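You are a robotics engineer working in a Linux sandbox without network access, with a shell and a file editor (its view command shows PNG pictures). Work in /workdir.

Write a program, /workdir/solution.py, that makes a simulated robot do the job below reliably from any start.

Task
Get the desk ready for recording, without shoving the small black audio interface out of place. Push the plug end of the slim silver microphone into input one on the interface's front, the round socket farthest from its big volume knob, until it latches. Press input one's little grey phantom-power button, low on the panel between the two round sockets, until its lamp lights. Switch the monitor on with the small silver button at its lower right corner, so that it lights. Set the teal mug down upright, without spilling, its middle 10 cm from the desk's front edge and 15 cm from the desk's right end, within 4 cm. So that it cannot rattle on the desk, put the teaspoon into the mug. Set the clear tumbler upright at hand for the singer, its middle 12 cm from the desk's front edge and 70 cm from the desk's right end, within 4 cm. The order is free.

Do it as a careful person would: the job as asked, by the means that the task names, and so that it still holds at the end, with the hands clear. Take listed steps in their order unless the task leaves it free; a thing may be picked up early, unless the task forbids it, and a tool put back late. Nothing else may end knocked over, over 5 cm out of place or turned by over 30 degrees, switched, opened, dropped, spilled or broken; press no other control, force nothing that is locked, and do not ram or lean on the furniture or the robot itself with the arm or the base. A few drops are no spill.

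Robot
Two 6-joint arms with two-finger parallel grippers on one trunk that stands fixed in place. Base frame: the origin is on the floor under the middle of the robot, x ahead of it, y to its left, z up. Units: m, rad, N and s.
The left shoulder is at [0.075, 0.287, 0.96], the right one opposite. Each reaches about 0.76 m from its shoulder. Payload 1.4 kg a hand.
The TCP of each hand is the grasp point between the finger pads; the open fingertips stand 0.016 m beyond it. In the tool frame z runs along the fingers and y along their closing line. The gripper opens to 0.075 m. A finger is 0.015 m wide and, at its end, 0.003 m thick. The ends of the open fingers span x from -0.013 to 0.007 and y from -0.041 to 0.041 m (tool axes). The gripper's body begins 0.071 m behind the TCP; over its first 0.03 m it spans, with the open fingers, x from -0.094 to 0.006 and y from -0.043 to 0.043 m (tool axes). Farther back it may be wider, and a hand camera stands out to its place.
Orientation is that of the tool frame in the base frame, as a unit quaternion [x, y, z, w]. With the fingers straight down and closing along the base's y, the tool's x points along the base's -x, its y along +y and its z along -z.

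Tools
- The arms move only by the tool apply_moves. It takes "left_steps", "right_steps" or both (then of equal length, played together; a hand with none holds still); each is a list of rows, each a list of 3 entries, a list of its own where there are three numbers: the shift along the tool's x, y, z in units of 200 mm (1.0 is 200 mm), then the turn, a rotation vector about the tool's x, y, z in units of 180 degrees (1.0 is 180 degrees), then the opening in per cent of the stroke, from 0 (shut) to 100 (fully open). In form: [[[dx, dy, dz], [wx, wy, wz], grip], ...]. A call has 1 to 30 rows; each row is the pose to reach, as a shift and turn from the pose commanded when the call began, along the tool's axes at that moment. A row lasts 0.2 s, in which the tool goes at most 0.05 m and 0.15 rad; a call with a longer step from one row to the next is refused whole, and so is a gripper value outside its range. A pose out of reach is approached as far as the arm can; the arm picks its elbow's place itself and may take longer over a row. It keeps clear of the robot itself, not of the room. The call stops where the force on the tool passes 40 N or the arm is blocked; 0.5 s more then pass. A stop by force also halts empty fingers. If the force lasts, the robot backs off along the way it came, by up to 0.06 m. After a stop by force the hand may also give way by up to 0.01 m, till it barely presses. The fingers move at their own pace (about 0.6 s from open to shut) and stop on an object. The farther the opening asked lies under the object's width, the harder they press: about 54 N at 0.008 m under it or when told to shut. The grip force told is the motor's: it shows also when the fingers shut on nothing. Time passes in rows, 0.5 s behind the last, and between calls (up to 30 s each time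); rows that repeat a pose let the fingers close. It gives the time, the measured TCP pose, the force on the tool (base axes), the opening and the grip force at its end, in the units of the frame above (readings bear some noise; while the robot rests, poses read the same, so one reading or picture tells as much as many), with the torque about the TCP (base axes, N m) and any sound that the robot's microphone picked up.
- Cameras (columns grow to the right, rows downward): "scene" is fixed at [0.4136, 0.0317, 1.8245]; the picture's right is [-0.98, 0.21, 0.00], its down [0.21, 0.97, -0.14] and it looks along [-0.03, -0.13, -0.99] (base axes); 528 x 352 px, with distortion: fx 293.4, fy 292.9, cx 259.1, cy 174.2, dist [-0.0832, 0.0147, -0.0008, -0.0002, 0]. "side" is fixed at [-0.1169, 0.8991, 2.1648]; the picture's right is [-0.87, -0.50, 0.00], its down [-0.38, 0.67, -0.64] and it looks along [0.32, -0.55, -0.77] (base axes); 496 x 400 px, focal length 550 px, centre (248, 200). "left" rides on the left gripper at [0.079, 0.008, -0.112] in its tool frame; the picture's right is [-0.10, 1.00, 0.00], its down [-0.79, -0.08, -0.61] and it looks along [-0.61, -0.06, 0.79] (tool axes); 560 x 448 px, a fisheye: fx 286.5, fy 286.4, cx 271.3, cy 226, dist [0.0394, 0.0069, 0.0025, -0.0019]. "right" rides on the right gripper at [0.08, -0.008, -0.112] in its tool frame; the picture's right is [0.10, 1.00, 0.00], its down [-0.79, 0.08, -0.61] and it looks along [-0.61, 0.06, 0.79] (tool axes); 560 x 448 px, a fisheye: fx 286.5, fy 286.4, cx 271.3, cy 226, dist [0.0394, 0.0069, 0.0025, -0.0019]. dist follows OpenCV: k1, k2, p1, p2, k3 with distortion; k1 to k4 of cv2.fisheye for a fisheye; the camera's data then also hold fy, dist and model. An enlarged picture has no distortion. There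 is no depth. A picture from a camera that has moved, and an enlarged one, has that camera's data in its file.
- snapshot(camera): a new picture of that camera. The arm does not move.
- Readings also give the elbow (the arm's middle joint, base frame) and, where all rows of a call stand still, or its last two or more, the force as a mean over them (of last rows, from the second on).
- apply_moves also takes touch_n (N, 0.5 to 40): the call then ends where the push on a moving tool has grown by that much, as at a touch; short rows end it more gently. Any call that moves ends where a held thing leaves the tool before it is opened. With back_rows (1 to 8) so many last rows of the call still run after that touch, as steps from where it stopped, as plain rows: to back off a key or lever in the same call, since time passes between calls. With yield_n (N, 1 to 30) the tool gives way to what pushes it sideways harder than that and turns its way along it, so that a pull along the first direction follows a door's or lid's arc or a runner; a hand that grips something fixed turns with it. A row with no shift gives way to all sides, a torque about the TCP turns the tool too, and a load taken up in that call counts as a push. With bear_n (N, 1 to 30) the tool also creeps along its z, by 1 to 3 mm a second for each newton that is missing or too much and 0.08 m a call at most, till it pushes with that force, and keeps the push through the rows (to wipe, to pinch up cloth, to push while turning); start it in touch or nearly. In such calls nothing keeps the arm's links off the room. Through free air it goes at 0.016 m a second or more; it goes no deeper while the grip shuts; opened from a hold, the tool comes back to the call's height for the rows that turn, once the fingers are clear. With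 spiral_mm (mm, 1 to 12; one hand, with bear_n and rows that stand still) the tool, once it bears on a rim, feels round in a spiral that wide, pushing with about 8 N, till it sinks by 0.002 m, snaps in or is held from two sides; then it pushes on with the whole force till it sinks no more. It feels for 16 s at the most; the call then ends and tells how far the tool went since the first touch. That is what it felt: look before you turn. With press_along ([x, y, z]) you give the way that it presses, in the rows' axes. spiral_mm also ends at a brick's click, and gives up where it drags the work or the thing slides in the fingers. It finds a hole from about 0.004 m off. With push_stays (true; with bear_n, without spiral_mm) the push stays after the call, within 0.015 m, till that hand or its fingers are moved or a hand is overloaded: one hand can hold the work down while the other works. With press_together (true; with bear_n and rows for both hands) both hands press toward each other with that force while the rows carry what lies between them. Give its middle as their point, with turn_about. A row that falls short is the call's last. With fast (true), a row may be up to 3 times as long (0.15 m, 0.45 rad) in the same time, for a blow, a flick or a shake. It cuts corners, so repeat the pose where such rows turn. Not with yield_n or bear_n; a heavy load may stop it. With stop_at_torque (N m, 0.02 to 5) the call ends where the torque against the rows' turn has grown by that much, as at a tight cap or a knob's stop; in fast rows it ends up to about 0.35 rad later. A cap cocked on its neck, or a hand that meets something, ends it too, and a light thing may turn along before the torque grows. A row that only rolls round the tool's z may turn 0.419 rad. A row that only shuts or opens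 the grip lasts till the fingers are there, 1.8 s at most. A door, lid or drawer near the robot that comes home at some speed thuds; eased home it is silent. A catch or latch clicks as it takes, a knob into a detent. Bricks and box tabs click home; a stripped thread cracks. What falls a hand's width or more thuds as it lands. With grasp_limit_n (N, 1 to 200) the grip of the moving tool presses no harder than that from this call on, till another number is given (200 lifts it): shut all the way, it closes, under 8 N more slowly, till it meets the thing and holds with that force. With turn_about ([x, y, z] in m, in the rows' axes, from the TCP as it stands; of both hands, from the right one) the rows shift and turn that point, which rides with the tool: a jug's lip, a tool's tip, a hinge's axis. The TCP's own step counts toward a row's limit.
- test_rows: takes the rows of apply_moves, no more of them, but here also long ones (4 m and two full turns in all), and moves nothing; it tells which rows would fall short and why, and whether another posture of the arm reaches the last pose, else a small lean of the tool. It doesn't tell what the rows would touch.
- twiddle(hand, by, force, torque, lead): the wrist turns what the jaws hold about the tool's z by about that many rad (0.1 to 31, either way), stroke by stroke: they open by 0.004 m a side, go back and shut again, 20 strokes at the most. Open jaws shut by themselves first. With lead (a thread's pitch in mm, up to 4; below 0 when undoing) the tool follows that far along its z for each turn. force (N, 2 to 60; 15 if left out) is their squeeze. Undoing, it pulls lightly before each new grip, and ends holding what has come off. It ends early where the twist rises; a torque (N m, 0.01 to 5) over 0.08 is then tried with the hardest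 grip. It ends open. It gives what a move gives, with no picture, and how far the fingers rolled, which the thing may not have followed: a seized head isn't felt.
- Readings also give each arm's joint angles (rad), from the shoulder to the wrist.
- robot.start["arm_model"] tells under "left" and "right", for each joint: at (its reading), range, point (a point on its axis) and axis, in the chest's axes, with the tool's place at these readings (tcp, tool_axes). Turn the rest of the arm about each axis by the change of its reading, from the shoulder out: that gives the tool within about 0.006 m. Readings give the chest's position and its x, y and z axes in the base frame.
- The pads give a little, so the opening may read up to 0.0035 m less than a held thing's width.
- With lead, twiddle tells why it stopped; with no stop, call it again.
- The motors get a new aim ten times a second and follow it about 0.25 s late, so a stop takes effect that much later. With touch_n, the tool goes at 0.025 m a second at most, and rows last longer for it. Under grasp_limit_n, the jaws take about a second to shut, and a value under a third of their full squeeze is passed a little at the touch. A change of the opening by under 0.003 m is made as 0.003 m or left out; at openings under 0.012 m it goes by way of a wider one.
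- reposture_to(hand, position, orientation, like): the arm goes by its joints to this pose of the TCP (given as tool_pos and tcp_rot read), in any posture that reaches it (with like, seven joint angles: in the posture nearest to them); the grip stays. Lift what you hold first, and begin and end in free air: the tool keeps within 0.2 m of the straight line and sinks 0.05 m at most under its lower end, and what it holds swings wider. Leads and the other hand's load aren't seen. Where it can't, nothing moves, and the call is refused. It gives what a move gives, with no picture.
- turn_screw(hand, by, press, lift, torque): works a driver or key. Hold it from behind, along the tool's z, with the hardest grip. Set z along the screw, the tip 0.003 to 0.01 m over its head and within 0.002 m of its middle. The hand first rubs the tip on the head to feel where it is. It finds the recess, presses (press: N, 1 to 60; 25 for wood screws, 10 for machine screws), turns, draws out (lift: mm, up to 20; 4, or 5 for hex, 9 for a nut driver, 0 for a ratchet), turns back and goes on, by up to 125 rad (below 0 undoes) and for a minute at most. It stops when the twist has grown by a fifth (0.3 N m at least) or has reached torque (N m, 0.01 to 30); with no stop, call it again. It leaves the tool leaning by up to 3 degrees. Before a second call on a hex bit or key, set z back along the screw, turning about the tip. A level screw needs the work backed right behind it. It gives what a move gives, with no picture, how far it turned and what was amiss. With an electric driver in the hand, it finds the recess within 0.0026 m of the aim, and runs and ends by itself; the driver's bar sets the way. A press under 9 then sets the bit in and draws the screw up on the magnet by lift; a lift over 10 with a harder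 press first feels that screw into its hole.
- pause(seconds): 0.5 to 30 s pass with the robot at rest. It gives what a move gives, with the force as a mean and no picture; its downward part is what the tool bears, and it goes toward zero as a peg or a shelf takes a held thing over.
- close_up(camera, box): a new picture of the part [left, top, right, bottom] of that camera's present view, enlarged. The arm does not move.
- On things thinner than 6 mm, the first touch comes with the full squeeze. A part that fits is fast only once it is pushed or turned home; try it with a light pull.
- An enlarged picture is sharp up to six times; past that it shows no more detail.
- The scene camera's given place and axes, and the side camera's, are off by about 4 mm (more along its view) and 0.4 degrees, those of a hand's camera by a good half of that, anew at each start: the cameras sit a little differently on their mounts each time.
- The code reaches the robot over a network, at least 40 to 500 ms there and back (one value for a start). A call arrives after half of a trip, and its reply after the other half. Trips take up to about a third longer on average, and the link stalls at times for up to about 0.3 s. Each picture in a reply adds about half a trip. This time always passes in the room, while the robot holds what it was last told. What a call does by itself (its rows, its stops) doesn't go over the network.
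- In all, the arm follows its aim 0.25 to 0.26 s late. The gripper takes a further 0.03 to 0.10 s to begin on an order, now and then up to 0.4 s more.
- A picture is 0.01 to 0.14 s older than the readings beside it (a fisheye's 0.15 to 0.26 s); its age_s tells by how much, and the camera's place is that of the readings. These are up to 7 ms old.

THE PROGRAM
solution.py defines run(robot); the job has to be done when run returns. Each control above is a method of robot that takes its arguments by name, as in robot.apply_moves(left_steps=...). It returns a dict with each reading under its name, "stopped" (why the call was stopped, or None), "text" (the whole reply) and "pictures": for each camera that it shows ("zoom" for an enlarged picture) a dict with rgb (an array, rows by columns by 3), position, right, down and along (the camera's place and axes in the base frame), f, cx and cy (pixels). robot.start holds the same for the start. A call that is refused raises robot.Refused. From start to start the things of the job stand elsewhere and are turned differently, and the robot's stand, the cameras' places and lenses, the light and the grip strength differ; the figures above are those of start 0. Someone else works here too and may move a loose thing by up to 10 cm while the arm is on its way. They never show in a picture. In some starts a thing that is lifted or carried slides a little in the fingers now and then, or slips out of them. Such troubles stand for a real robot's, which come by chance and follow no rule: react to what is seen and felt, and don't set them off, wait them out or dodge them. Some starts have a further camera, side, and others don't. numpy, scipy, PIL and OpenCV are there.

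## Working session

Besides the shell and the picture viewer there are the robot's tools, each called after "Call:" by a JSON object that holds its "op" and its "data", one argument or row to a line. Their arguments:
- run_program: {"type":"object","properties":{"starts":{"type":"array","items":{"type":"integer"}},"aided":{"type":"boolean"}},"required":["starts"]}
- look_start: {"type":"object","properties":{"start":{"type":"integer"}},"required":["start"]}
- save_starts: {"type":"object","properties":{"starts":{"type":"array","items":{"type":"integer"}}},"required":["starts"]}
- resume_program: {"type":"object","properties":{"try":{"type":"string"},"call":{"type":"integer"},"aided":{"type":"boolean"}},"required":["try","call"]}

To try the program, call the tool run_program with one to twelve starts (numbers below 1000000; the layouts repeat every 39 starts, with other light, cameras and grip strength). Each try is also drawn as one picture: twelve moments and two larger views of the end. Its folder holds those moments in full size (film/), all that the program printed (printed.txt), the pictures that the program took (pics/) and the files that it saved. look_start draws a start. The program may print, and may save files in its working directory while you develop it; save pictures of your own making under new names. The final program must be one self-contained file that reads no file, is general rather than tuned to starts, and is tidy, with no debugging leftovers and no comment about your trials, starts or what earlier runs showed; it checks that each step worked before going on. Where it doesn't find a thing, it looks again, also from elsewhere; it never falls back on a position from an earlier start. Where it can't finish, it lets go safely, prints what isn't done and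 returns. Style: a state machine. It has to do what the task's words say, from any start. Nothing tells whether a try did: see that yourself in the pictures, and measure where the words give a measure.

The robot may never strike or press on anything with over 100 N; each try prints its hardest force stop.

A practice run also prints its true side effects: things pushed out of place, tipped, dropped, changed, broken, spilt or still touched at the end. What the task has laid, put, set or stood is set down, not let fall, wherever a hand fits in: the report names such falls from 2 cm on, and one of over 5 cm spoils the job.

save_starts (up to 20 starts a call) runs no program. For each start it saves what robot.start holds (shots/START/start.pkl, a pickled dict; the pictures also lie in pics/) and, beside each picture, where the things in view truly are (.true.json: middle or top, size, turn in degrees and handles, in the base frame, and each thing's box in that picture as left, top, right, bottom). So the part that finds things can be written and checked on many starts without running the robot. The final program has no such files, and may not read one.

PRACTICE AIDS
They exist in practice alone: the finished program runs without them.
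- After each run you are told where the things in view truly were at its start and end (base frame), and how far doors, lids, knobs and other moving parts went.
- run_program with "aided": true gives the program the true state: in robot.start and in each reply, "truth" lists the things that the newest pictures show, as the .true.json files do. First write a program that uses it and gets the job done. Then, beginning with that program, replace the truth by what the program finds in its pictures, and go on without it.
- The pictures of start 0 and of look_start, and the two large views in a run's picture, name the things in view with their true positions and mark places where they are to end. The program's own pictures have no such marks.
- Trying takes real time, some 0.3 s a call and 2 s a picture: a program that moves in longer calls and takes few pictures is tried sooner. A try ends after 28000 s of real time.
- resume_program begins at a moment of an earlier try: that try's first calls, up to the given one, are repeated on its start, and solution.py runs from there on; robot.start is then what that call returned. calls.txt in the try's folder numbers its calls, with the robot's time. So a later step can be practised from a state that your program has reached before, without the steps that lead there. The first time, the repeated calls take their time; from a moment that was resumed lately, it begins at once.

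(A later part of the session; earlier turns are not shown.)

```bash
cd /workdir && for d in runs/052_start*; do echo == $d; grep -a " trial " $d/notes.txt | cut -c1-160; done
```

```text
== runs/052_start55
#39 t62 trial 0 ok 1 [ 0.103 -1.161 -0.805]
#46 t76 trial 1 MISS 0 [-2.3 10.3 -3.2]
#53 t88 trial 2 MISS 0 [-1.4 9.1 -3.9]
#62 t104 trial 0 ok 0 [-0.6 -0.2 -2.1]
#73 t124 trial 1 MISS 0 [-1.9 9.6 -3.4]
#80 t137 trial 2 MISS 0 [-2.5 10.2 -3.2]
#89 t152 trial 0 ok 0 [-0.1 1. -1.5]
#96 t165 trial 1 MISS 0 [-2.  9.2 -3.4]
#103 t178 trial 2 MISS 0 [-1.7 10.7 -3.3]
#112 t193 trial 0 ok 1 [-0.8 0. -1.9]
#119 t206 trial 1 MISS 0 [-3.2 7.6 -3.4]
#126 t219 trial 2 MISS 0 [-1.9 9.9 -3.4]
#135 t234 trial 0 ok 0 [-0.035 0.679 -1.176]
#142 t248 trial 1 MISS 0 [-1.9 9.6 -3.6]
#149 t260 trial 2 MISS 0 [-2.  8.1 -3.1]
#162 t283 trial 0 MISS 0 [-0.9 2. -1.4]
#173 t303 trial 1 MISS 0 [-2.5 10.2 -3.5]
#182 t319 trial 2 MISS 0 [-1.1 10.1 -3.6]
#191 t335 trial 0 ok 1 [-0.8 1.3 -1.9]
#200 t352 trial 1 MISS 0 [-1.2 10.1 -2.7]
#207 t364 trial 2 MISS 0 [-2.  9.8 -3.3]
#224 t394 trial 0 ok 1 [-0.213 0.513 -1.446]
#231 t407 trial 1 MISS 0 [-2.5 9.8 -3.6]
#242 t427 trial 2 MISS 0 [-1.9 9.4 -3.2]
#251 t442 trial 0 ok 1 [ 0.  0.9 -2.1]
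#258 t456 trial 1 MISS 0 [-1.4 9.7 -3.6]
#267 t471 trial 2 MISS 0 [-1.7 9.2 -3.5]
#276 t487 trial 0 ok 1 [-0.9 1.7 -2.3]
#283 t500 trial 1 MISS 0 [-1.3 9.3 -3.3]
#290 t512 trial 2 MISS 0 [-1.7 11.1 -3.2]
#299 t528 trial 0 ok 1 [-0.4 0.5 -1.9]
#306 t541 trial 1 MISS 0 [-2.8 11. -3.7]
#313 t553 trial 2 MISS 0 [-1.  9.4 -3.7]
#326 t576 trial 0 ok 1 [-0.7 0.9 -2.4]
#333 t590 trial 1 MISS 0 [-1.2 8.7 -3.6]
#342 t606 trial 2 MISS 0 [-1.5 10.3 -3.4]
== runs/052_start62
#41 t68 trial 0 ok 1 [-1.2 -2. -0.1]
#48 t81 trial 1 ok 1 [-1.  1.6 -0.2]
#55 t94 trial 2 MISS 2 [-1.2 4.3 -0.8]
#64 t110 trial 0 ok 1 [-1.036 0.218 -0.537]
#71 t124 trial 1 ok 2 [-1.6 4.4 -0.9]
#78 t136 trial 2 MISS 1 [-2.3 5.6 -1.3]
#87 t153 trial 0 ok 1 [-1.298 -0.745 -0.679]
#94 t166 trial 1 MISS 1 [-1.  3.6 -0.4]
#101 t179 trial 2 ok 1 [-0.5 4.6 -0.8]
#110 t195 trial 0 ok 1 [-1.3  -0.326 0.264]
#117 t208 trial 1 ok 1 [-1.2 4. -0.8]
#126 t224 trial 2 ok 1 [-1.5 4.8 -1.2]
#135 t241 trial 0 MISS 2 [-1.6 0. -0.7]
#142 t254 trial 1 MISS 1 [-1.2 2.9 -0.2]
#149 t267 trial 2 ok 1 [-1.3 4.5 -1.1]
#158 t283 trial 0 ok 1 [-0.642 -1.141 -0.847]
#165 t297 trial 1 ok 1 [-2.4 1.9 -0.6]
#172 t309 trial 2 ok 1 [-1.6 2.8 -1.1]
#181 t325 trial 0 ok 1 [-0.7 -2.1 0.1]
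#188 t338 trial 1 ok 1 [-2.1 2.6 -0.7]
#195 t351 trial 2 ok 1 [-1.6 1.9 -0.5]
#204 t367 trial 0 ok 1 [-0.521 -0.644 -0.781]
#211 t380 trial 1 MISS 1 [-2.1 1. -0.2]
#218 t393 trial 2 MISS 2 [-1.4 2.2 -0.6]
#233 t420 trial 0 ok 1 [-0.62 -1.208 -0.277]
#240 t434 trial 1 ok 1 [-1.  1.8 -0.7]
#251 t453 trial 2 ok 1 [-0.669 1.019 -0.595]
#260 t470 trial 0 ok 1 [-1.2 -1.7 -0.6]
#269 t487 trial 1 MISS 1 [-1.268 0.58  0.033]
#276 t499 trial 2 ok 1 [-1.263 1.315 -0.631]
#285 t515 trial 0 ok 1 [-1.2 -2.5 -0.3]
#292 t529 trial 1 ok 1 [-1.328 0.314 -0.251]
#299 t541 trial 2 ok 1 [-1.315 0.474 -0.765]
#310 t561 trial 0 ok 1 [-1.4 -3.9 0.3]
#317 t574 trial 1 ok 1 [-1.9 -0. -0.4]
#328 t594 trial 2 ok 1 [-1.073 -0.261 -0.323]
== runs/052_start69
#37 t57 trial 0 ok 1 [ 0.5 0.8 -1.6]
#46 t74 trial 1 MISS 0 [ 0.  9.5 -2.8]
#53 t86 trial 2 MISS 0 [-0.1 9.7 -2.8]
#62 t101 trial 0 ok 1 [ 0.573 0.19 -1.47 ]
#71 t118 trial 1 MISS 0 [ 0.3 10.6 -2.9]
#78 t130 trial 2 MISS 0 [ 1.7 11. -3. ]
#87 t145 trial 0 ok 1 [ 0.311 0.901 -1.283]
#96 t162 trial 1 MISS 0 [ 1.1 10.1 -3.3]
#103 t174 trial 2 MISS 0 [ 1.7 11.7 -4.8]
#112 t189 trial 0 ok 1 [ 1.  0.2 -1.5]
#119 t202 trial 1 MISS 0 [ 0.6 9.6 -2.7]
#130 t221 trial 2 MISS 0 [ 0.6 9.9 -2.8]
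#139 t236 trial 0 MISS 2 [ 0.649 0.074 -1.361]
#148 t253 trial 1 MISS 0 [ 0.5 11.7 -2.9]
#157 t269 trial 2 MISS 0 [ 0.3 10.2 -3.5]
#168 t288 trial 0 MISS 1 [ 0.218 -1.245 -1.376]
#175 t300 trial 1 MISS 0 [ 0.7 9.2 -3.2]
#182 t312 trial 2 MISS 0 [ 0.4 10. -3.1]
#191 t328 trial 0 ok 1 [ 0.514 1.272 -0.777]
#198 t341 trial 1 MISS 0 [ 0.5 9.4 -2.9]
#209 t360 trial 2 MISS 0 [-0.2 12.6 -5.3]
#218 t375 trial 0 ok 1 [ 0.445 0.369 -1.281]
#225 t388 trial 1 MISS 0 [-0.3 9.3 -3.1]
#232 t400 trial 2 MISS 0 [ 0.4 10.9 -3.4]
#241 t416 trial 0 ok 1 [ 0.572 -0.007 -1.254]
#252 t436 trial 1 MISS 0 [ 0.6 9.7 -2.9]
#259 t448 trial 2 MISS 0 [-0.3 10.3 -2.6]
#268 t463 trial 0 ok 1 [ 0.588 -0.257 -1.223]
#275 t476 trial 1 MISS 0 [ 0.1 9.8 -3. ]
#282 t488 trial 2 MISS 0 [ 0.5 10. -2.9]
#291 t503 trial 0 ok 1 [ 0.735 0.501 -1.234]
#298 t516 trial 1 MISS 0 [-0. 11.3 -2.9]
#307 t532 trial 2 MISS 0 [ 0.6 10.2 -2.9]
#316 t548 trial 0 ok 1 [ 0.847 -0.141 -1.446]
#323 t560 trial 1 MISS 0 [-0.1 10.4 -3. ]
#330 t572 trial 2 MISS 0 [ 1.2 10. -3. ]
== runs/052_start72
#35 t59 trial 0 ok 1 [ 0.1 -0.4 -1.6]
#46 t81 trial 1 ok 1 [-0.5 8.2 -2.9]
#55 t98 trial 2 MISS 0 [ 0.3 12. -4.2]
#64 t114 trial 0 ok 1 [-0.3 0.1 -1.6]
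#71 t128 trial 1 ok 1 [ 0.9 11.3 -3.9]
#78 t142 trial 2 MISS 0 [-0.6 12.2 -4.3]
#89 t162 trial 0 ok 1 [ 1.2 1.8 -1.7]
#96 t176 trial 1 ok 1 [ 0.1 9.3 -2.8]
```

```bash
cd /workdir && cat src/60_buttons.py && cat dev/m2.py
```

```text
# ---------------------------------------------------------------- buttons

PHANTOM_OPENING = 0.055
PAST_THE_CLICK = (1.0, 2.0)                       # N more, which take a button to the end of its travel


class Fingering:
    """How a hand meets a face's button: its turn, the point of it that touches (in tool axes),
    and the least gap at which it is clear of the face's other controls and can still see it."""

    def __init__(self, face, R, tip, standoff):
        self.face, self.R, self.tip, self.standoff = face, R, np.asarray(tip, float), standoff

    def at(self, pose, gap):
        """The tool's pose with that point so far before the button of a face at a pose."""
        return Pose(pose(self.face.button + gap * EZ) - self.R @ self.tip, self.R)


def look_at_face(rig, arm, face, pose, reach=25, spread=0.15, play=0.05):
    picture = rig.close_up(arm.side, pose(np.array(face.middle) / 1000), face.extent + reach / 2000)
    return face.find(picture, pose, reach, spread, play), picture


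def press(rig, arm, fingering, pose, forces):
    """Line the finger up before a button by sight, press it home and draw straight back."""
    face, tip, standoff = fingering.face, fingering.tip, fingering.standoff
    arm.step_to(fingering.at(pose, standoff + 0.012))
    pose = look_at_face(rig, arm, face, pose, 12, 0.07)[0]
    inward = -pose.R[:, 2]
    arm.line_up(fingering.at(pose, standoff), inward, tip, 0.002)
    pose = look_at_face(rig, arm, face, pose, 10, 0.07)[0]
    note("gap", (pose.inverse()(arm.pose(tip)) - face.button) * 1e3)
    if np.linalg.norm(arm.miss(fingering.at(pose, standoff), tip, inward)) > 0.001:
        arm.line_up(fingering.at(pose, standoff), inward, tip, 0.001)

    def push(force):
        arm.lean(force * inward, arm.pose(tip), fingering.at(pose, -0.0012), speed=0.02)
        note("press", force, (pose.inverse()(arm.pose(tip)) - face.button) * 1e3, tr("box"))

    try:
        for force in forces:
            push(force)
            if "click" in rig.heard:
                for more in PAST_THE_CLICK:
                    push(force + more)
                break
    finally:
        arm.draw_back(fingering.at(pose, standoff + 0.015))
        note("out", (pose.inverse()(arm.pose(tip)) - face.button) * 1e3)


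def plan_phantom(desk, arm):
    """A fingering, a pose to look from, and one to come from that keeps clear of the hand on the lid; or None.

    The open hand lies on its side and presses with its lower finger, which passes under the gain knob.
    Where the robot's body is in the way, it points more steeply until it is near the panel.
    """
    panel, tip = desk.panel(), [0.0015, PHANTOM_OPENING / 2 - 0.0003, TIP[2]]
    for strictly, dip, pitch, swing in product((True, False), (0, 8, 14), (70, 65), (-14, -20, -26, -8)):
        yaw = bearing(-panel.R[:, 2]) + swing * DEGREE
        fingering, coming = (Fingering(PANEL, tool_turn(yaw, (pitch - less) * DEGREE, -90 * DEGREE), tip, 0.013)
                             for less in (0, dip))
        near = [fingering.at(panel, 0.0), fingering.at(panel, 0.035)]
        far = [coming.at(panel, 0.045).shifted(0.01 * EZ), coming.at(panel, 0.04).shifted(0.03 * EZ - 0.06 * panel.R[:, 0])]
        if arm.reaches(*near, strictly=strictly) and arm.reaches(*far, strictly=True) and all(
                desk.clearance(pose(hand_shape(PHANTOM_OPENING)), (INTERFACE,)) > 0.008 for pose in near + far):
            note("phantom", dip, pitch, swing)
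            return fingering, *far
    return None


def press_phantom(rig, desk, plan):
    arm, panel, (fingering, lookout, gate) = rig.left, desk.panel(), plan
    arm.opening = PHANTOM_OPENING
    arm.travel(gate)
    try:
        arm.follow([lookout], speed=0.08, rest=2)
        panel = look_at_face(rig, arm, PANEL, panel, 35, 0.2, 0.15)[0]
        press(rig, arm, fingering, panel, (0, 0.8, 1.6, 2.4))
        note("pic", rig.close_up(arm.side, panel([0.04, 0, 0]), 0.07), tr("box"))
    finally:
        arm.glide(gate, speed=0.08)


def find_bezel(rig, desk, arm):
    """Look along the back of the desk for the monitor's lower right corner."""
    for along, height in ((0.6, 0.15), (0.6, 0.25), (0.8, 0.15), (0.4, 0.15)):
        wall = desk.corner @ Pose([0.45, along, height], turn(EZ * BEZEL.curl) @ np.c_[-EY, EZ, -EX])
        lookout = desk.corner @ Pose([0.24, along, height + 0.08], tool_turn(0, 55 * DEGREE))
        if arm.reaches(lookout):
            arm.travel(lookout)
            with suppress(Setback):
                picture = rig.close_up(arm.side, wall([[-0.15, -0.08, 0], [0.15, 0.08, 0]]))
                return BEZEL.find(picture, wall, 130, 0.3, 0.08)
    raise Setback(f"{BEZEL.name} is not in sight")


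def monitor_fingering(desk, arm, bezel):
    """The shut fingers point at the button nearly level, so that the camera under them can see it."""
    tilted, level = (Fingering(BEZEL, tool_turn(bearing(-bezel.R[:, 2]), pitch * DEGREE), TIP, 0.028) for pitch in (84, 90))
    fingering = tilted if arm.reaches(tilted.at(bezel, -0.02)) else level
    if min(desk.hand_room(fingering.at(bezel, gap), 0.0) for gap in (0.0, 0.065)) < 0.008:
        raise Setback(f"something is in the way of {BEZEL.name}")
    return fingering


def switch_monitor_on(rig, desk):
    """Press the monitor's button unless its lamp is lit. Gives whether the lamp is lit then."""
    arm = rig.left
    arm.opening = 0.0
    bezel = find_bezel(rig, desk, arm)
    note("bezel", (bezel.p - desk.corner.p) * 1e3)
    fingering = monitor_fingering(desk, arm, bezel)
    arm.follow([fingering.at(bezel, 0.065)], speed=0.12, rest=2)
    try:
        bezel, picture = look_at_face(rig, arm, BEZEL, bezel, 35, 0.2)
        note("bezel", (bezel.p - desk.corner.p) * 1e3)
        if not BEZEL.lit(picture, bezel):
            rig.heard = ""
            with arm.stretched():
                press(rig, arm, fingering, bezel, (0, 1, 2, 3, 4, 6))
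            arm.step_to(fingering.at(bezel, 0.065))
            bezel, picture = look_at_face(rig, arm, BEZEL, bezel)
    finally:
        arm.glide(arm.aim.shifted(0.07 * bezel.R[:, 2] + 0.03 * EZ))
    return BEZEL.lit(picture, bezel)
def main(robot):
    rig,desk=begin(robot,(INTERFACE,)); arm=rig.left; arm.opening=0.0
    bezel=find_bezel(rig,desk,arm); f=monitor_fingering(desk,arm,bezel)
    arm.follow([f.at(bezel,0.065)],speed=0.12,rest=2)
    bezel,picture=look_at_face(rig,arm,BEZEL,bezel,35,0.2); lit=BEZEL.lit(picture,bezel); inward=-bezel.R[:,2]
    arm.step_to(f.at(bezel,0.04)); bezel=look_at_face(rig,arm,BEZEL,bezel,12,0.07)[0]
    arm.line_up(f.at(bezel,0.028),inward,f.tip,0.002); bezel=look_at_face(rig,arm,BEZEL,bezel,10,0.07)[0]
    for k in range(36):
        arm.line_up(f.at(bezel,0.028),inward,f.tip,0.0015); rig.heard=''; s=k%3
        if s==0:
            for force in (0,1,2): arm.lean(force*inward,arm.pose(f.tip),f.at(bezel,-0.0012),speed=0.02)
        else:
            q=arm.solve(f.at(bezel,-0.0012)); arm.pressing=True
            arm.aim_joints(q+arm.free_lead+arm.chain.give(q,3*inward,f.at(bezel,0)(f.tip)),speed=(0.02,0.05)[s-1],spin=0.5,rest=1)
        at=(bezel.inverse()(arm.pose(f.tip))-BEZEL.button)*1e3; T=robot.T.get('monitor power button',{})
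        arm.draw_back(f.at(bezel,0.043))
        try: bezel,picture=look_at_face(rig,arm,BEZEL,bezel,12,0.07)
        except Setback: note('lost'); bezel,picture=look_at_face(rig,arm,BEZEL,bezel,30,0.2)
        now=BEZEL.lit(picture,bezel); note('trial',s,'ok' if now!=lit else 'MISS',rig.heard.count('click'),at); lit=now
    arm.glide(arm.aim.shifted(0.07*bezel.R[:,2]+0.03*EZ))
```

```bash
cd /workdir && cat tools/c.py; sed -n 1,400p src/20_arm.py
```

```text
import sys,pickle,numpy as np,re
# c.py run first last side
L=pickle.load(open(f'/workdir/runs/{sys.argv[1]}/log.pkl','rb')); side=sys.argv[4]
for i in range(int(sys.argv[2]),int(sys.argv[3])+1):
    n,k,r=L[i]
    if n in('close_up','snapshot'): continue
    if 'refused' in r: print(i,n,r['refused'][:200]); continue
    extra=' '.join(l for l in r['text'].split('\n') if not re.match(r'(time|left_|right_|chest|truth)',l))[:int(sys.argv[5]) if len(sys.argv)>5 else 0]
    print(i,r['by'][2:5],len(k.get(side+'_steps',[])),r[side+'_tool_pos'],r[side+'_wrist_force'],r[side+'_moment'],[r[side+'_joint angles'][j] for j in (0,1,3,4,5,6)],extra)


# ---------------------------------------------------------------- arms

JOINTS = [0, 1, 3, 4, 5, 6]
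STIFFNESS = np.array([80.0, 80.0, 80.0, 10.0, 10.0, 10.0])       # N m / rad
FRICTION_LAG = np.array([3.0, 13.0, 8.0, 6.0, 6.0, 4.0]) * 1e-3  # rad a sliding joint trails by
LEAST_BEND, STRETCHED_BEND = 0.58, 0.2            # of the elbow; near straight, its friction reads as a large force
LEEWAY_STEP, MOST_LEEWAY = 0.008, 0.024           # by which plans may cut into the margins kept for errors
STROKE = 0.075
ROW_TIME = 0.2
TRAVEL_HEIGHT = DESK_HEIGHT + 0.15                # over all that stands on the desk's front part
TIP = np.array([0.0, 0.0, 0.016])                 # middle of the shut fingers' ends, in tool axes

# Points on the outside of one finger (y from its inner face) and of the rest of the hand, in tool axes.
BLADE = np.array([[5, 3, 16], [-5, 3, 16], [5, 5, 3], [-16, 5, 3], [5, 8, -9], [-28, 8, -9], [5, 15, -33],
                  [-22, 15, -33], [-50, 10, -33], [5, 30, -65], [-30, 30, -65], [-70, 10, -50], [-94, 10, -65]]) / 1000
HOUSING = np.array([[x, side * y, z] for side in (-1, 1) for x, y, z in (
    (10, 43, -75), (-44, 43, -75), (-97, 43, -75), (10, 15, -75), (-97, 15, -75), (-98, 20, -120),
    (30, 8, -130), (55, 8, -130), (78, 20, -130), (90, 20, -115), (104, 20, -133),
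    (-14, 20, -160), (-76, 20, -160), (-5, 40, -210), (-105, 40, -200), (-44, 62, -200))]) / 1000
BODY_MARGIN = np.interp(HOUSING[:, 2], (-0.2, -0.11, -0.075), (0.014, 0.017, 0.034))


class Setback(Exception):
    """A step did not work out; the state machine decides what comes next."""


class NoWay(Setback):
    """No plan was found within the present margins."""


def hand_shape(opening):
    finger = BLADE + [0, opening / 2, 0]
    return np.vstack([finger, finger * [1, -1, 1], HOUSING])


class Chain:
    """Forward and inverse kinematics of one arm."""

    def __init__(self, model, chest):
        self.rest = np.array(model["at"])[JOINTS]
        self.low, self.high = np.array(model["range"])[JOINTS].T
        self.low[2] = max(self.low[2], LEAST_BEND)
        self.points = chest(np.array(model["point"])[JOINTS])
        self.axes = unit(np.array(model["axis"])[JOINTS]) @ chest.R.T
        self.tool = chest @ Pose(model["tcp"], squared_up(np.array(model["tool_axes"]).T))
        self.base = self.points[0]

    def links(self, q):
        """The tool's pose, and a point on and the direction of each joint's axis."""
        R, t, points, axes = np.eye(3), np.zeros(3), [], []
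        for point, axis, angle in zip(self.points, self.axes, q - self.rest):
            points.append(R @ point + t)
            axes.append(R @ axis)
            R = R @ turn(axis * angle)
            t = points[-1] - R @ point
        return Pose(t, R) @ self.tool, np.array(points), np.array(axes)

    def forward(self, q):
        return self.links(q)[0]

    def give(self, q, force, at):
        """How far the joints' aims must lead for the tool to push with force at a point."""
        _, points, axes = self.links(q)
        return np.cross(axes, at - points) @ force / STIFFNESS

    def nearest(self, pose, seed=None, margin=0.0, lever=0.2):
        """The joint angles that come nearest to a pose, and by how much they miss it; lever (m) weighs the turn."""
        if seed is None:
            swing = (bearing(pose.p - self.base) - bearing(self.tool.p - self.base)) * self.axes[0, 2]
            seed = np.array([self.rest[0] + swing, 0.6, 1.5, 0.5, 1.57, 0.0])
        low, high = self.low + margin, self.high - margin
        q = np.clip(seed, low, high)
        for _ in range(40):
            tool, points, axes = self.links(q)
            miss = np.r_[pose.p - tool.p, lever * turn_of(pose.R @ tool.R.T)]
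            jac = np.vstack([np.cross(axes, tool.p - points).T, lever * axes.T])
            for _ in range(2):
                step = np.linalg.solve(jac.T @ jac + 1e-5 * np.eye(6), jac.T @ miss)
                jac[:, ((q <= low) & (step < 0)) | ((q >= high) & (step > 0))] = 0
            if np.abs(step).max() < 2e-5:
                break
            q = np.clip(q + step * min(1.0, 0.4 / np.abs(step).max()), low, high)
        return q, np.linalg.norm(miss)

    def solve(self, pose, seed=None, margin=0.0):
        """Joint angles for a pose, or None where the arm cannot take it."""
        q, miss = self.nearest(pose, seed, margin)
        return q if miss < 0.001 else None


class Arm:
    """One arm. It keeps track of the commanded pose, which the soft joints trail."""

    def __init__(self, rig, side):
        self.rig, self.side = rig, side
        self.sign = 1.0 if side == "left" else -1.0
        start = rig.reply
        chest = Pose(start["chest position"], squared_up(np.array(start["chest axes"]).T))
        self.chain = Chain(start["arm_model"][side], chest)
        self.aim = self.pose
        self.opening = self.width
        self.sliding = np.zeros(6)          # the way each joint last slid
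        self.free_lead = np.zeros(6)        # the joints' lead when the hand last hung free
        self.way_in = np.zeros(6)           # how far each joint goes in a run-up
        self.pressing = False
        self.mount = self.pose.inverse() @ Picture(start["pictures"][side]).pose
        self.rest_pose = Pose([0.0, self.sign * 0.62, 1.0], tool_turn(self.sign * 120 * DEGREE, 0))

    def reading(self, name):
        return self.rig.reply[f"{self.side}_{name}"]

    @property
    def pose(self):
        return Pose(self.reading("tool_pos"), Rotation.from_quat(self.reading("tcp_rot")).as_matrix())

    @property
    def width(self):
        return float(self.reading("gripper_width"))

    @property
    def holds(self):
        """Whether the fingers were told to shut and have something between them."""
        return self.opening == 0 and self.width > 0.0009

    @property
    def joints(self):
        read = np.array(self.reading("joint angles"))[JOINTS]
        solved = self.chain.solve(self.pose, read)
        return read if solved is None or np.abs(solved - read).max() > 0.02 else solved

    def outward(self, point):
        """The direction from the shoulder to a point, as an angle."""
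        return bearing(point - self.chain.base)

    def meets_body(self, pose, leeway):
        """Whether the hand would come too near the shoulder, or the slab that bears both arms."""
        x, y, z = (pose(HOUSING) - self.chain.base).T
        shoulder = x ** 2 + y ** 2 + np.maximum(z - 0.06, 0) ** 2 < 0.08 ** 2
        beyond = np.array([x - 0.10 + leeway, self.sign * y - 0.13, z + 0.059])
        return bool(np.any(shoulder | (np.linalg.norm(np.maximum(beyond, 0), axis=0) < BODY_MARGIN)))

    def reaches(self, *poses, strictly=False):
        """Whether the arm can take all these poses with some room left in every joint."""
        q, leeway = None, min(self.rig.leeway, 0.0) if strictly else self.rig.leeway
        for pose in poses:
            q = None if self.meets_body(pose, leeway) else self.chain.solve(pose, q, margin=0.075 - 3 * leeway)
            if q is None:
                return False
        return True

    def solve(self, pose, seed=None):
        q = self.chain.solve(pose, self.joints if seed is None else seed)
        if q is None:
            q = self.chain.solve(pose)
        if q is None:
            raise Setback(f"the {self.side} arm cannot reach {np.round(pose.p, 2)}")
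        return q

    def aimed_joints(self):
        return self.chain.nearest(self.aim, self.joints)[0]

    def lead(self):
        """How far the joints' aims lie ahead of the joints."""
        return self.aimed_joints() - self.joints

    def hanging_lead(self):
        """The present lead, which must not come from touching something unawares."""
        lead = self.lead()
        if not self.pressing and np.any(np.abs(lead) > FRICTION_LAG + 0.045):
            raise Setback(f"the {self.side} hand has run into something")
        return lead

    def within_range(self, q):
        """The pose of the joint angles nearest to these that the arm can take."""
        return self.chain.forward(np.clip(q, self.chain.low + 0.003, self.chain.high - 0.003))

    def play(self, poses, **options):
        """Command one pose a row."""
        before = self.joints
        for first in range(0, len(poses), 30):
            chunk = poses[first:first + 30]
            back = self.aim.inverse()
            grip = float(np.clip(100 * self.opening / STROKE, 0, 100))
            rows = [[(step.p / 0.2).tolist(), (turn_of(step.R) / np.pi).tolist(), grip]
                    for step in (back @ pose for pose in chunk)]
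            reply = self.rig.call("apply_moves", **{f"{self.side}_steps": rows}, **options)
            short = re.search(r"out of reach.*?row (\d+)", reply["text"])
            self.aim = chunk[int(short[1]) - 1 if short else -1]
            if reply["stopped"]:
                for arm in self.rig.arms.values():
                    arm.aim, arm.pressing = arm.pose, False
            if short:
                self.rig.leeway = max(self.rig.leeway - LEEWAY_STEP, -LEEWAY_STEP)
            if reply["stopped"] or short:
                self.sliding = np.zeros(6)
                raise Setback(f"the {self.side} arm stopped early: {reply['stopped'] or 'out of reach'}")
        moved = self.joints - before
        self.sliding = np.where(np.abs(moved) > 0.003, np.sign(moved), self.sliding)

    def glide(self, *path, speed=0.15, spin=0.55, rest=0):
        """Straight lines from the commanded pose through these, easing in and out."""
        bend = min(self.joints[2], self.chain.nearest(path[-1], self.joints)[0][2])
        path, speed = [self.aim, *path], speed * np.clip(bend / LEAST_BEND, 0.4, 1.0) ** 2
        times = [max(d / speed, a / spin) for d, a in (u.gap(v) for u, v in zip(path, path[1:]))]
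        clock = np.r_[0.0, np.cumsum(np.maximum(times, 1e-6))]
        ramp = 2 if clock[-1] > 3 * ROW_TIME else 0
        pace = np.convolve(np.ones(int(np.ceil(clock[-1] / ROW_TIME))), np.ones(ramp + 1))
        poses = []
        for place in np.interp(np.cumsum(pace) / pace.sum() * clock[-1], clock, np.arange(len(path))):
            i = min(int(place), len(path) - 2)
            poses.append(path[i].toward(path[i + 1], place - i))
        self.play(poses + poses[-1:] * rest)

    def joint_path(self, start, end):
        count = int(np.abs(end - start).max() / 0.08) + 1
        return [self.within_range(start + (end - start) * (i + 1) / count) for i in range(count)]

    def aim_joints(self, q, **pace):
        self.glide(*self.joint_path(self.aimed_joints(), q), **pace)

    def column(self, q, rise):
        """Joint angles on the way straight up; the wrist gives where it cannot keep its turn."""
        start, way = self.chain.forward(q), [q]
        for height in np.linspace(0, rise, int(rise / 0.02) + 2)[1:]:
            way.append(self.chain.nearest(start.shifted(height * EZ), way[-1], margin=0.01, lever=0.04)[0])
        return way

    def travel(self, goal, load=np.zeros((0, 3)), speed=0.22):
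        """Straight up, across above the things on the desk, and straight down; load is points in tool axes."""
        shape = np.vstack([hand_shape(self.opening), load])
        ends = self.aimed_joints(), self.solve(goal, self.chain.nearest(goal)[0])
        rises = [TRAVEL_HEIGHT - self.chain.forward(q)(shape)[:, 2].min() for q in ends]
        for extra in np.arange(0, 0.13, 0.03):
            up, down = (self.column(q, max(rise + extra, 0)) for q, rise in zip(ends, rises))
            across = self.joint_path(up[-1], down[-1])
            if all(pose(shape)[:, 2].min() > TRAVEL_HEIGHT - 0.01 and not self.meets_body(pose, self.rig.leeway)
                   for pose in across):
                break
        if rises[0] + extra > 0:
            self.glide(*map(self.chain.forward, up), speed=min(speed, 0.15))
        self.glide(*across, speed=speed)
        self.glide(*map(self.chain.forward, down[::-1]), speed=min(speed, 0.15), rest=1)

    def follow(self, path, **pace):
        """Take the hand itself along a path: the present lead, which bears any load, is kept."""
        q, lead, aims = self.joints, self.hanging_lead(), []
        for pose in path:
            q = self.solve(pose, q)
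            aims.append(self.within_range(q + lead))
        self.glide(*aims, **pace)

    def step_to(self, pose, speed=0.05, lead=None):
        """A short, exact move: the lead is kept, but for the friction of the joints that turn round."""
        q = self.joints
        target = self.solve(pose, q)
        way = np.where(np.abs(target - q) > 0.002, np.sign(target - q), self.sliding)
        lead = (self.hanging_lead() if lead is None else lead) + (way - self.sliding) * FRICTION_LAG
        self.glide(self.within_range(q + lead), self.within_range(target + lead), speed=speed, spin=0.4, rest=1)
        self.sliding = way

    def run_up(self, pose):
        """Come to a pose with all joints sliding, so that friction errs alike each time."""
        aim = self.solve(pose) + self.free_lead
        self.glide(self.within_range(aim - self.way_in), speed=0.06, rest=1)
        self.play([self.within_range(aim - self.way_in * max(1 - row / 7, 0)) for row in range(1, 9)])
        self.sliding = np.sign(self.way_in)

    def miss(self, pose, point, way):
        """How far a point of the tool lies from its place at a pose, sideways to a direction."""
        off = self.pose(point) - pose(point)
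        return off - way * (off @ way)

    def line_up(self, pose, way, point, tolerance):
        """Run up to a pose in free air, from which the hand is to go on along a way, till a point of it is in line."""
        q = self.solve(pose)
        onward = self.solve(pose.shifted(0.01 * way), q) - q
        self.way_in = np.where(onward < 0, -1, 1) * np.maximum(np.abs(onward), 0.012 + 2 * FRICTION_LAG)
        self.free_lead = self.hanging_lead()
        for gain in (1.0, 0.7, 0.6, 0.5, 0.5, 0.5):
            self.run_up(pose)
            self.free_lead += gain * (self.hanging_lead() - self.free_lead)
            note("  line", (self.pose(point) - pose(point)) * 1e3)
            if np.linalg.norm(self.miss(pose, point, way)) < tolerance:
                break

    def poise(self):
        """Note the lead that the hand needs while it touches nothing."""
        self.free_lead = self.lead()

    def lean(self, force, at, pose=None, speed=0.04):
        """Aim the joints past a pose, or past where they are, so that the tool pushes with force at a point."""
        q = self.joints if pose is None else self.solve(pose)
        self.pressing = bool(np.any(force))
        self.aim_joints(q + self.free_lead + self.chain.give(self.joints, force, at), speed=speed, spin=0.25, rest=2)

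    def relax(self):
        self.lean(np.zeros(3), self.pose.p)

    def draw_back(self, pose, speed=0.05):
        """Stop pushing, after a run-up, and go straight to a pose in free air."""
        self.pressing, self.sliding = False, np.sign(self.way_in)
        self.step_to(pose, speed, self.free_lead)

    def touch_down(self, depth, step=0.003):
        """Sink until the hand stays behind its command, as it does on something solid."""
        start, height = self.aim, self.pose.p[2]
        self.poise()
        for sunk in np.arange(step, depth + step, step):
            self.glide(start.shifted(-sunk * EZ), speed=0.03, rest=1)
            if self.pose.p[2] - (height - sunk) > 0.004:
                return
        raise Setback(f"the {self.side} hand felt nothing under it")

    @contextmanager
    def stretched(self):
        """Let the elbow go nearly straight for a while."""
        self.chain.low[2] = STRETCHED_BEND
        try:
            yield
        finally:
            self.chain.low[2] = LEAST_BEND

    def grip(self, opening, **options):
        self.opening = opening
        self.play([self.aim] * 2, **options)

    def park(self):
        """Wait beside the desk, out of the cameras' way, with the commanded pose known anew."""
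        if self.aim.gap(self.rest_pose)[0] > 0.001:
            self.opening = max(self.opening, 0.02)
            self.travel(self.rest_pose)
            self.settle_at(self.rest_pose)

    def settle_at(self, pose):
        orientation = Rotation.from_matrix(pose.R).as_quat()
        self.rig.call("reposture_to", hand=self.side, position=pose.p.tolist(), orientation=orientation.tolist())
        self.aim = pose


class Rig:
    """The robot: its last readings, what it has heard, both arms and the cameras."""

    def __init__(self, robot):
        self.robot, self.reply, self.heard, self.leeway = robot, robot.start, "", 0.0
        self.scene_error = np.zeros(3)      # of the scene camera's stated place, as the hands find it
        self.left, self.right = Arm(self, "left"), Arm(self, "right")
        self.arms = {"left": self.left, "right": self.right}

    def call(self, name, **arguments):
        try:
            reply = getattr(self.robot, name)(**arguments)
        except self.robot.Refused as refusal:
            raise Setback(f"{name} was refused: {refusal}") from None
        if "left_tool_pos" in reply:
            self.reply = reply
        self.heard += f"{reply.get('heard', '')} "
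        return reply

    def lens(self, camera):
        """A camera as it stands now, for working out where things will show."""
        lens = Picture(self.robot.start["pictures"][camera])
        if camera in self.arms:
            lens.pose = self.arms[camera].pose @ self.arms[camera].mount
        elif camera == "scene":
            lens.pose = lens.pose.shifted(self.scene_error)
        return lens

    def _picture(self, camera, data):
        return Picture(data, self.lens(camera).pose.p)

    def snapshot(self, camera):
        return self._picture(camera, self.call("snapshot", camera=camera)["pictures"][camera])

    def close_up(self, camera, points, radius=0.0):
        """An enlarged picture that takes in these points and so much room around them."""
        lens = self.lens(camera)
        around = np.vstack([lens.pose.R.T[:2], -lens.pose.R.T[:2]]) * radius
        pixels = lens.pixel(np.reshape(points, (-1, 1, 3)) + around).reshape(-1, 2)
        low, high = np.maximum(pixels.min(0), 0), np.minimum(pixels.max(0), lens.size)
        if np.any(high - low < 8):
            raise Setback(f"the {camera} camera does not cover {np.round(np.mean(np.atleast_2d(points), 0), 2)}")
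        box = [int(v) for v in np.r_[np.floor(low), np.ceil(high)]]
        return self._picture(camera, self.call("close_up", camera=camera, box=box)["pictures"]["zoom"])
```

```bash
cd /workdir && cat dev/env.py dev/logger.py; ls runs/052_start62 | head -20
```

```text
import pickle,glob,json,sys,time
def note(*a): pass
for _f in sorted(glob.glob("/workdir/src/[1-8]*.py")): exec(compile(open(_f).read(),_f,"exec"))
np.set_printoptions(precision=4, suppress=True, linewidth=200); D=np.radians
def log(run): return pickle.load(open(f'/workdir/runs/{run}/log.pkl','rb'))
def pic(r): return Picture(list(r['pictures'].values())[0])
def tagged(run,tag): return [pic(r) for n,k,r in log(run) if r.get('tag')==tag]
def truth(r): return {t['name']:t for t in r.get('truth',[])}
def flat(p,pose,a0,a1,b0,b1,s):
    A,B=np.meshgrid(np.arange(a0,a1,1/s),np.arange(b1,b0,-1/s))
    im=p.sample(p.pixel(pose(np.stack([A,B,0*A],-1)/1e3))).copy()
    return im
def ticks(im,a0,a1,b0,b1,s,step=10):
    im=im.copy()
    for A in range(int(np.ceil(a0/step)*step),int(a1),step): x=int((A-a0)*s); cv2.putText(im,str(A),(x+1,10),0,0.35,(255,255,0)); cv2.line(im,(x,0),(x,14),(255,255,0))
    for B in range(int(np.ceil(b0/step)*step),int(b1),step): y=int((b1-B)*s); cv2.putText(im,str(B),(0,y),0,0.35,(255,255,0)); cv2.line(im,(0,y),(14,y),(255,255,0))
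    return im
def show(rows,name='a'):
    rows=[np.hstack([cv2.copyMakeBorder(i,0,max(j.shape[0] for j in r)-i.shape[0],0,0,0) for i in r]) if isinstance(r,list) else r for r in rows]
    W=max(r.shape[1] for r in rows); cv2.imwrite(f'/workdir/view/{name}.png',np.vstack([cv2.copyMakeBorder(r,0,0,0,W-r.shape[1],0) for r in rows])[:,:,::-1])
def grid(ims,cols,name='a'): show([ims[i:i+cols] for i in range(0,len(ims),cols)],name)
def true_panel(T):
    g=T['audio interface']; a=heading(np.radians(g['yaw'])); R=turn(a*np.radians(g['tilt']-90))@np.c_[a,EZ,np.cross(a,EZ)]
    return Pose(np.array(g['centre'])-R@[0.0895,0.0005,-0.0645],R)
def true_bezel(T):
    o=np.array(T['desk front']['top'])-[0.385,0.25,0.728]
    return Pose(o+[0.722,0.135,0.868],turn(-EZ*0.195)@np.c_[-EY,EZ,-EX])
def overlay(p,pose,edges_of,im=None,k=1):
    im=(p.rgb.copy() if k==1 else cv2.resize(p.rgb,None,fx=k,fy=k,interpolation=cv2.INTER_CUBIC)) if im is None else im
    for line,_,_ in edges_of(pose.inverse()(p.pose.p)):
        for q in p.pixel(pose(line)):
            if np.all(np.abs(q)<5000): cv2.circle(im,tuple(np.round(((q+0.5)*k-0.5)).astype(int)),1,(0,255,0),-1)
    return im
def tool_of(r,side): return Pose(r[side+'_tool_pos'],Rotation.from_quat(r[side+'_tcp_rot']).as_matrix())
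def withtool(run,side):
    last=None
    for i,(n,k,r) in enumerate(log(run)):
        if 'left_tool_pos' in r: last=r
        if n in('snapshot','close_up') and k['camera']==side: yield i,r.get('tag'),pic(r),tool_of(last,side),last[side+'_gripper_width']
def true_mic(T):
    return Pose(np.array(T['condenser microphone']['centre'])+[0.08,0,0],np.c_[EZ,EY,-EX])
def layout(s):
    T={}
    for f in sorted(glob.glob(f'/workdir/shots/{s%39}/pics/*.true.json')):
        for t in json.load(open(f))['things']: T.setdefault(t['name'],t)
    return T
S=[3,5,6,10,14,17,24,26,27,30,33,36]
def ortho(ps,z,g):
    P=Pose([0.42,0,z],np.c_[-EY,EX,EZ]); out=None
    for p in ps:
        f,seen=flattened(p,P,560,290,g)
        out=f*seen[...,None] if out is None else np.where(seen[...,None],f,out)
    return out
def true_pose(T,th):
    if th is MUG:
        t=T['mug']; h=heading(D(t['yaw'])); return Pose(np.r_[(np.array(t['centre'])-0.019*h)[:2],0.823],turn(EZ*D(t['yaw'])))
    if th is TUMBLER: return Pose(np.r_[T['tumbler']['centre'][:2],0.82],np.eye(3))
    if th is SPOON: return Pose(T['teaspoon']['centre'],turn(EZ*D(T['teaspoon']['yaw'])))
    if th is MIC: return Pose(T['condenser microphone']['centre'],np.eye(3))
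    t=T['audio interface']; return Pose(t['centre'],turn(EZ*D(t['yaw']+90)))
def P_(run,i):
    n,k,r=log(run)[i]; return Picture(list(r['pictures'].values())[0])


import pickle,inspect,traceback,time as _time
_L=None; _NOTES=[]
class _Logged:
    def __init__(s,robot): s._r=robot; s.start=robot.start; s.Refused=robot.Refused; s.log=[('start',{},robot.start)]; s.T={}; s.T.update(truth(robot.start)); s.t=0
    def __getattr__(s,name):
        f=getattr(s._r,name)
        def g(**k):
            try: r=f(**k)
            except s.Refused as e: note('REFUSED',name,str(e)[:200]); s.log.append((name,k,{'refused':str(e)})); raise
            st=[fr.function for fr in inspect.stack(0)[1:9]]
            q=dict(r); q['by']=st; s.T.update(truth(r)); s.t=r.get('time',s.t)
            if name not in('close_up','snapshot'): q.pop('pictures',None)
            s.log.append((name,k,q))
            if r.get('heard') or r.get('stopped'): note('  !',r.get('heard',''),r.get('stopped') or '',st[2:6])
            return r
        return g
def truth(r): return {t['name']:t for t in r.get('truth',[])}
np.set_printoptions(precision=3, suppress=True, linewidth=200)
D=np.radians
def true_pose(T,th):
    if th is MUG:
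        t=T['mug']; h=heading(D(t['yaw'])); return Pose(np.r_[(np.array(t['centre'])-0.019*h)[:2],0.823],turn(EZ*D(t['yaw'])))
    if th is TUMBLER: return Pose(np.r_[T['tumbler']['centre'][:2],0.82],np.eye(3))
    if th is SPOON: return Pose(T['teaspoon']['centre'],turn(EZ*D(T['teaspoon']['yaw'])))
    if th is MIC: return Pose(T['condenser microphone']['centre'],np.eye(3))
    t=T['audio interface']; return Pose(t['centre'],turn(EZ*D(t['yaw']+90)))
_N={'mug':'mug','tum':'tumbler','spoon':'teaspoon','mic':'condenser microphone','box':'audio interface'}
def tr(n):
    t=_L.T.get(_N.get(n,n)) if _L else None
    return t and f"<{n} {t.get('centre')} y{t.get('yaw')} t{t.get('tilt')}>"
def _fmt(a):
    if isinstance(a,Picture): return ''
    if isinstance(a,Thing): return a.name[4:]
    if isinstance(a,Pose): return f"{a.p.round(3)}y{np.degrees(bearing(a.R[:,0])):.0f}"
    if isinstance(a,np.ndarray): return str(a.round(1) if np.abs(a).max()>1.5 else a.round(4)).replace('  ',' ')
    if isinstance(a,float): return f"{a:.3g}"
    return str(a)
def note(*a):
    if _L is None: return
    if isinstance(a[0],str) and a[0]=='survey' and a[3] is not None:
        try: Q=true_pose(_L.T,a[2]); a=a+('err',(a[3].p-Q.p)[:2]*1e3,round(np.degrees(wrap(bearing(a[3].R[:,0])-bearing(Q.R[:,0])))))
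        except KeyError: pass
    if isinstance(a[0],str) and a[0]=='corner' and 'desk front' in _L.T: X,Y,_=_L.T['desk front']['top']; a=a+('err',(a[2].p[:2]-[X-0.13,Y-0.67])*1e3)
    _NOTES.append(f"#{len(_L.log)-1} t{_L.t:.0f} "+' '.join(map(_fmt,a)))
def run(robot):
    global _L
    _L=_Logged(robot); t0=_time.time()
    try: main(_L)
    except Exception: _NOTES.append(traceback.format_exc()); print(_NOTES[-1][-300:])
    finally:
        note('end real',_time.time()-t0,'cpu',_time.process_time())
        pickle.dump(_L.log,open('log.pkl','wb')); open('notes.txt','w').write('\n'.join(_NOTES)+'\n')
def begin(robot,things=None):
    rig=Rig(robot); desk=Desk()
    for a in rig.arms.values(): a.settle_at(a.pose)
    for a in rig.arms.values(): a.park(); calibrate(rig,a)
    survey(desk,things or (INTERFACE,MUG,TUMBLER,SPOON,MIC),fixed_views(rig))
    if 'desk front' in robot.T: X,Y,_=robot.T['desk front']['top']; note('corner err',(desk.corner.p[:2]-[X-0.13,Y-0.67])*1e3,desk.corner)
    return rig,desk
calls.txt
film
film.png
log.pkl
notes.txt
pics
printed.txt
solution.py
```

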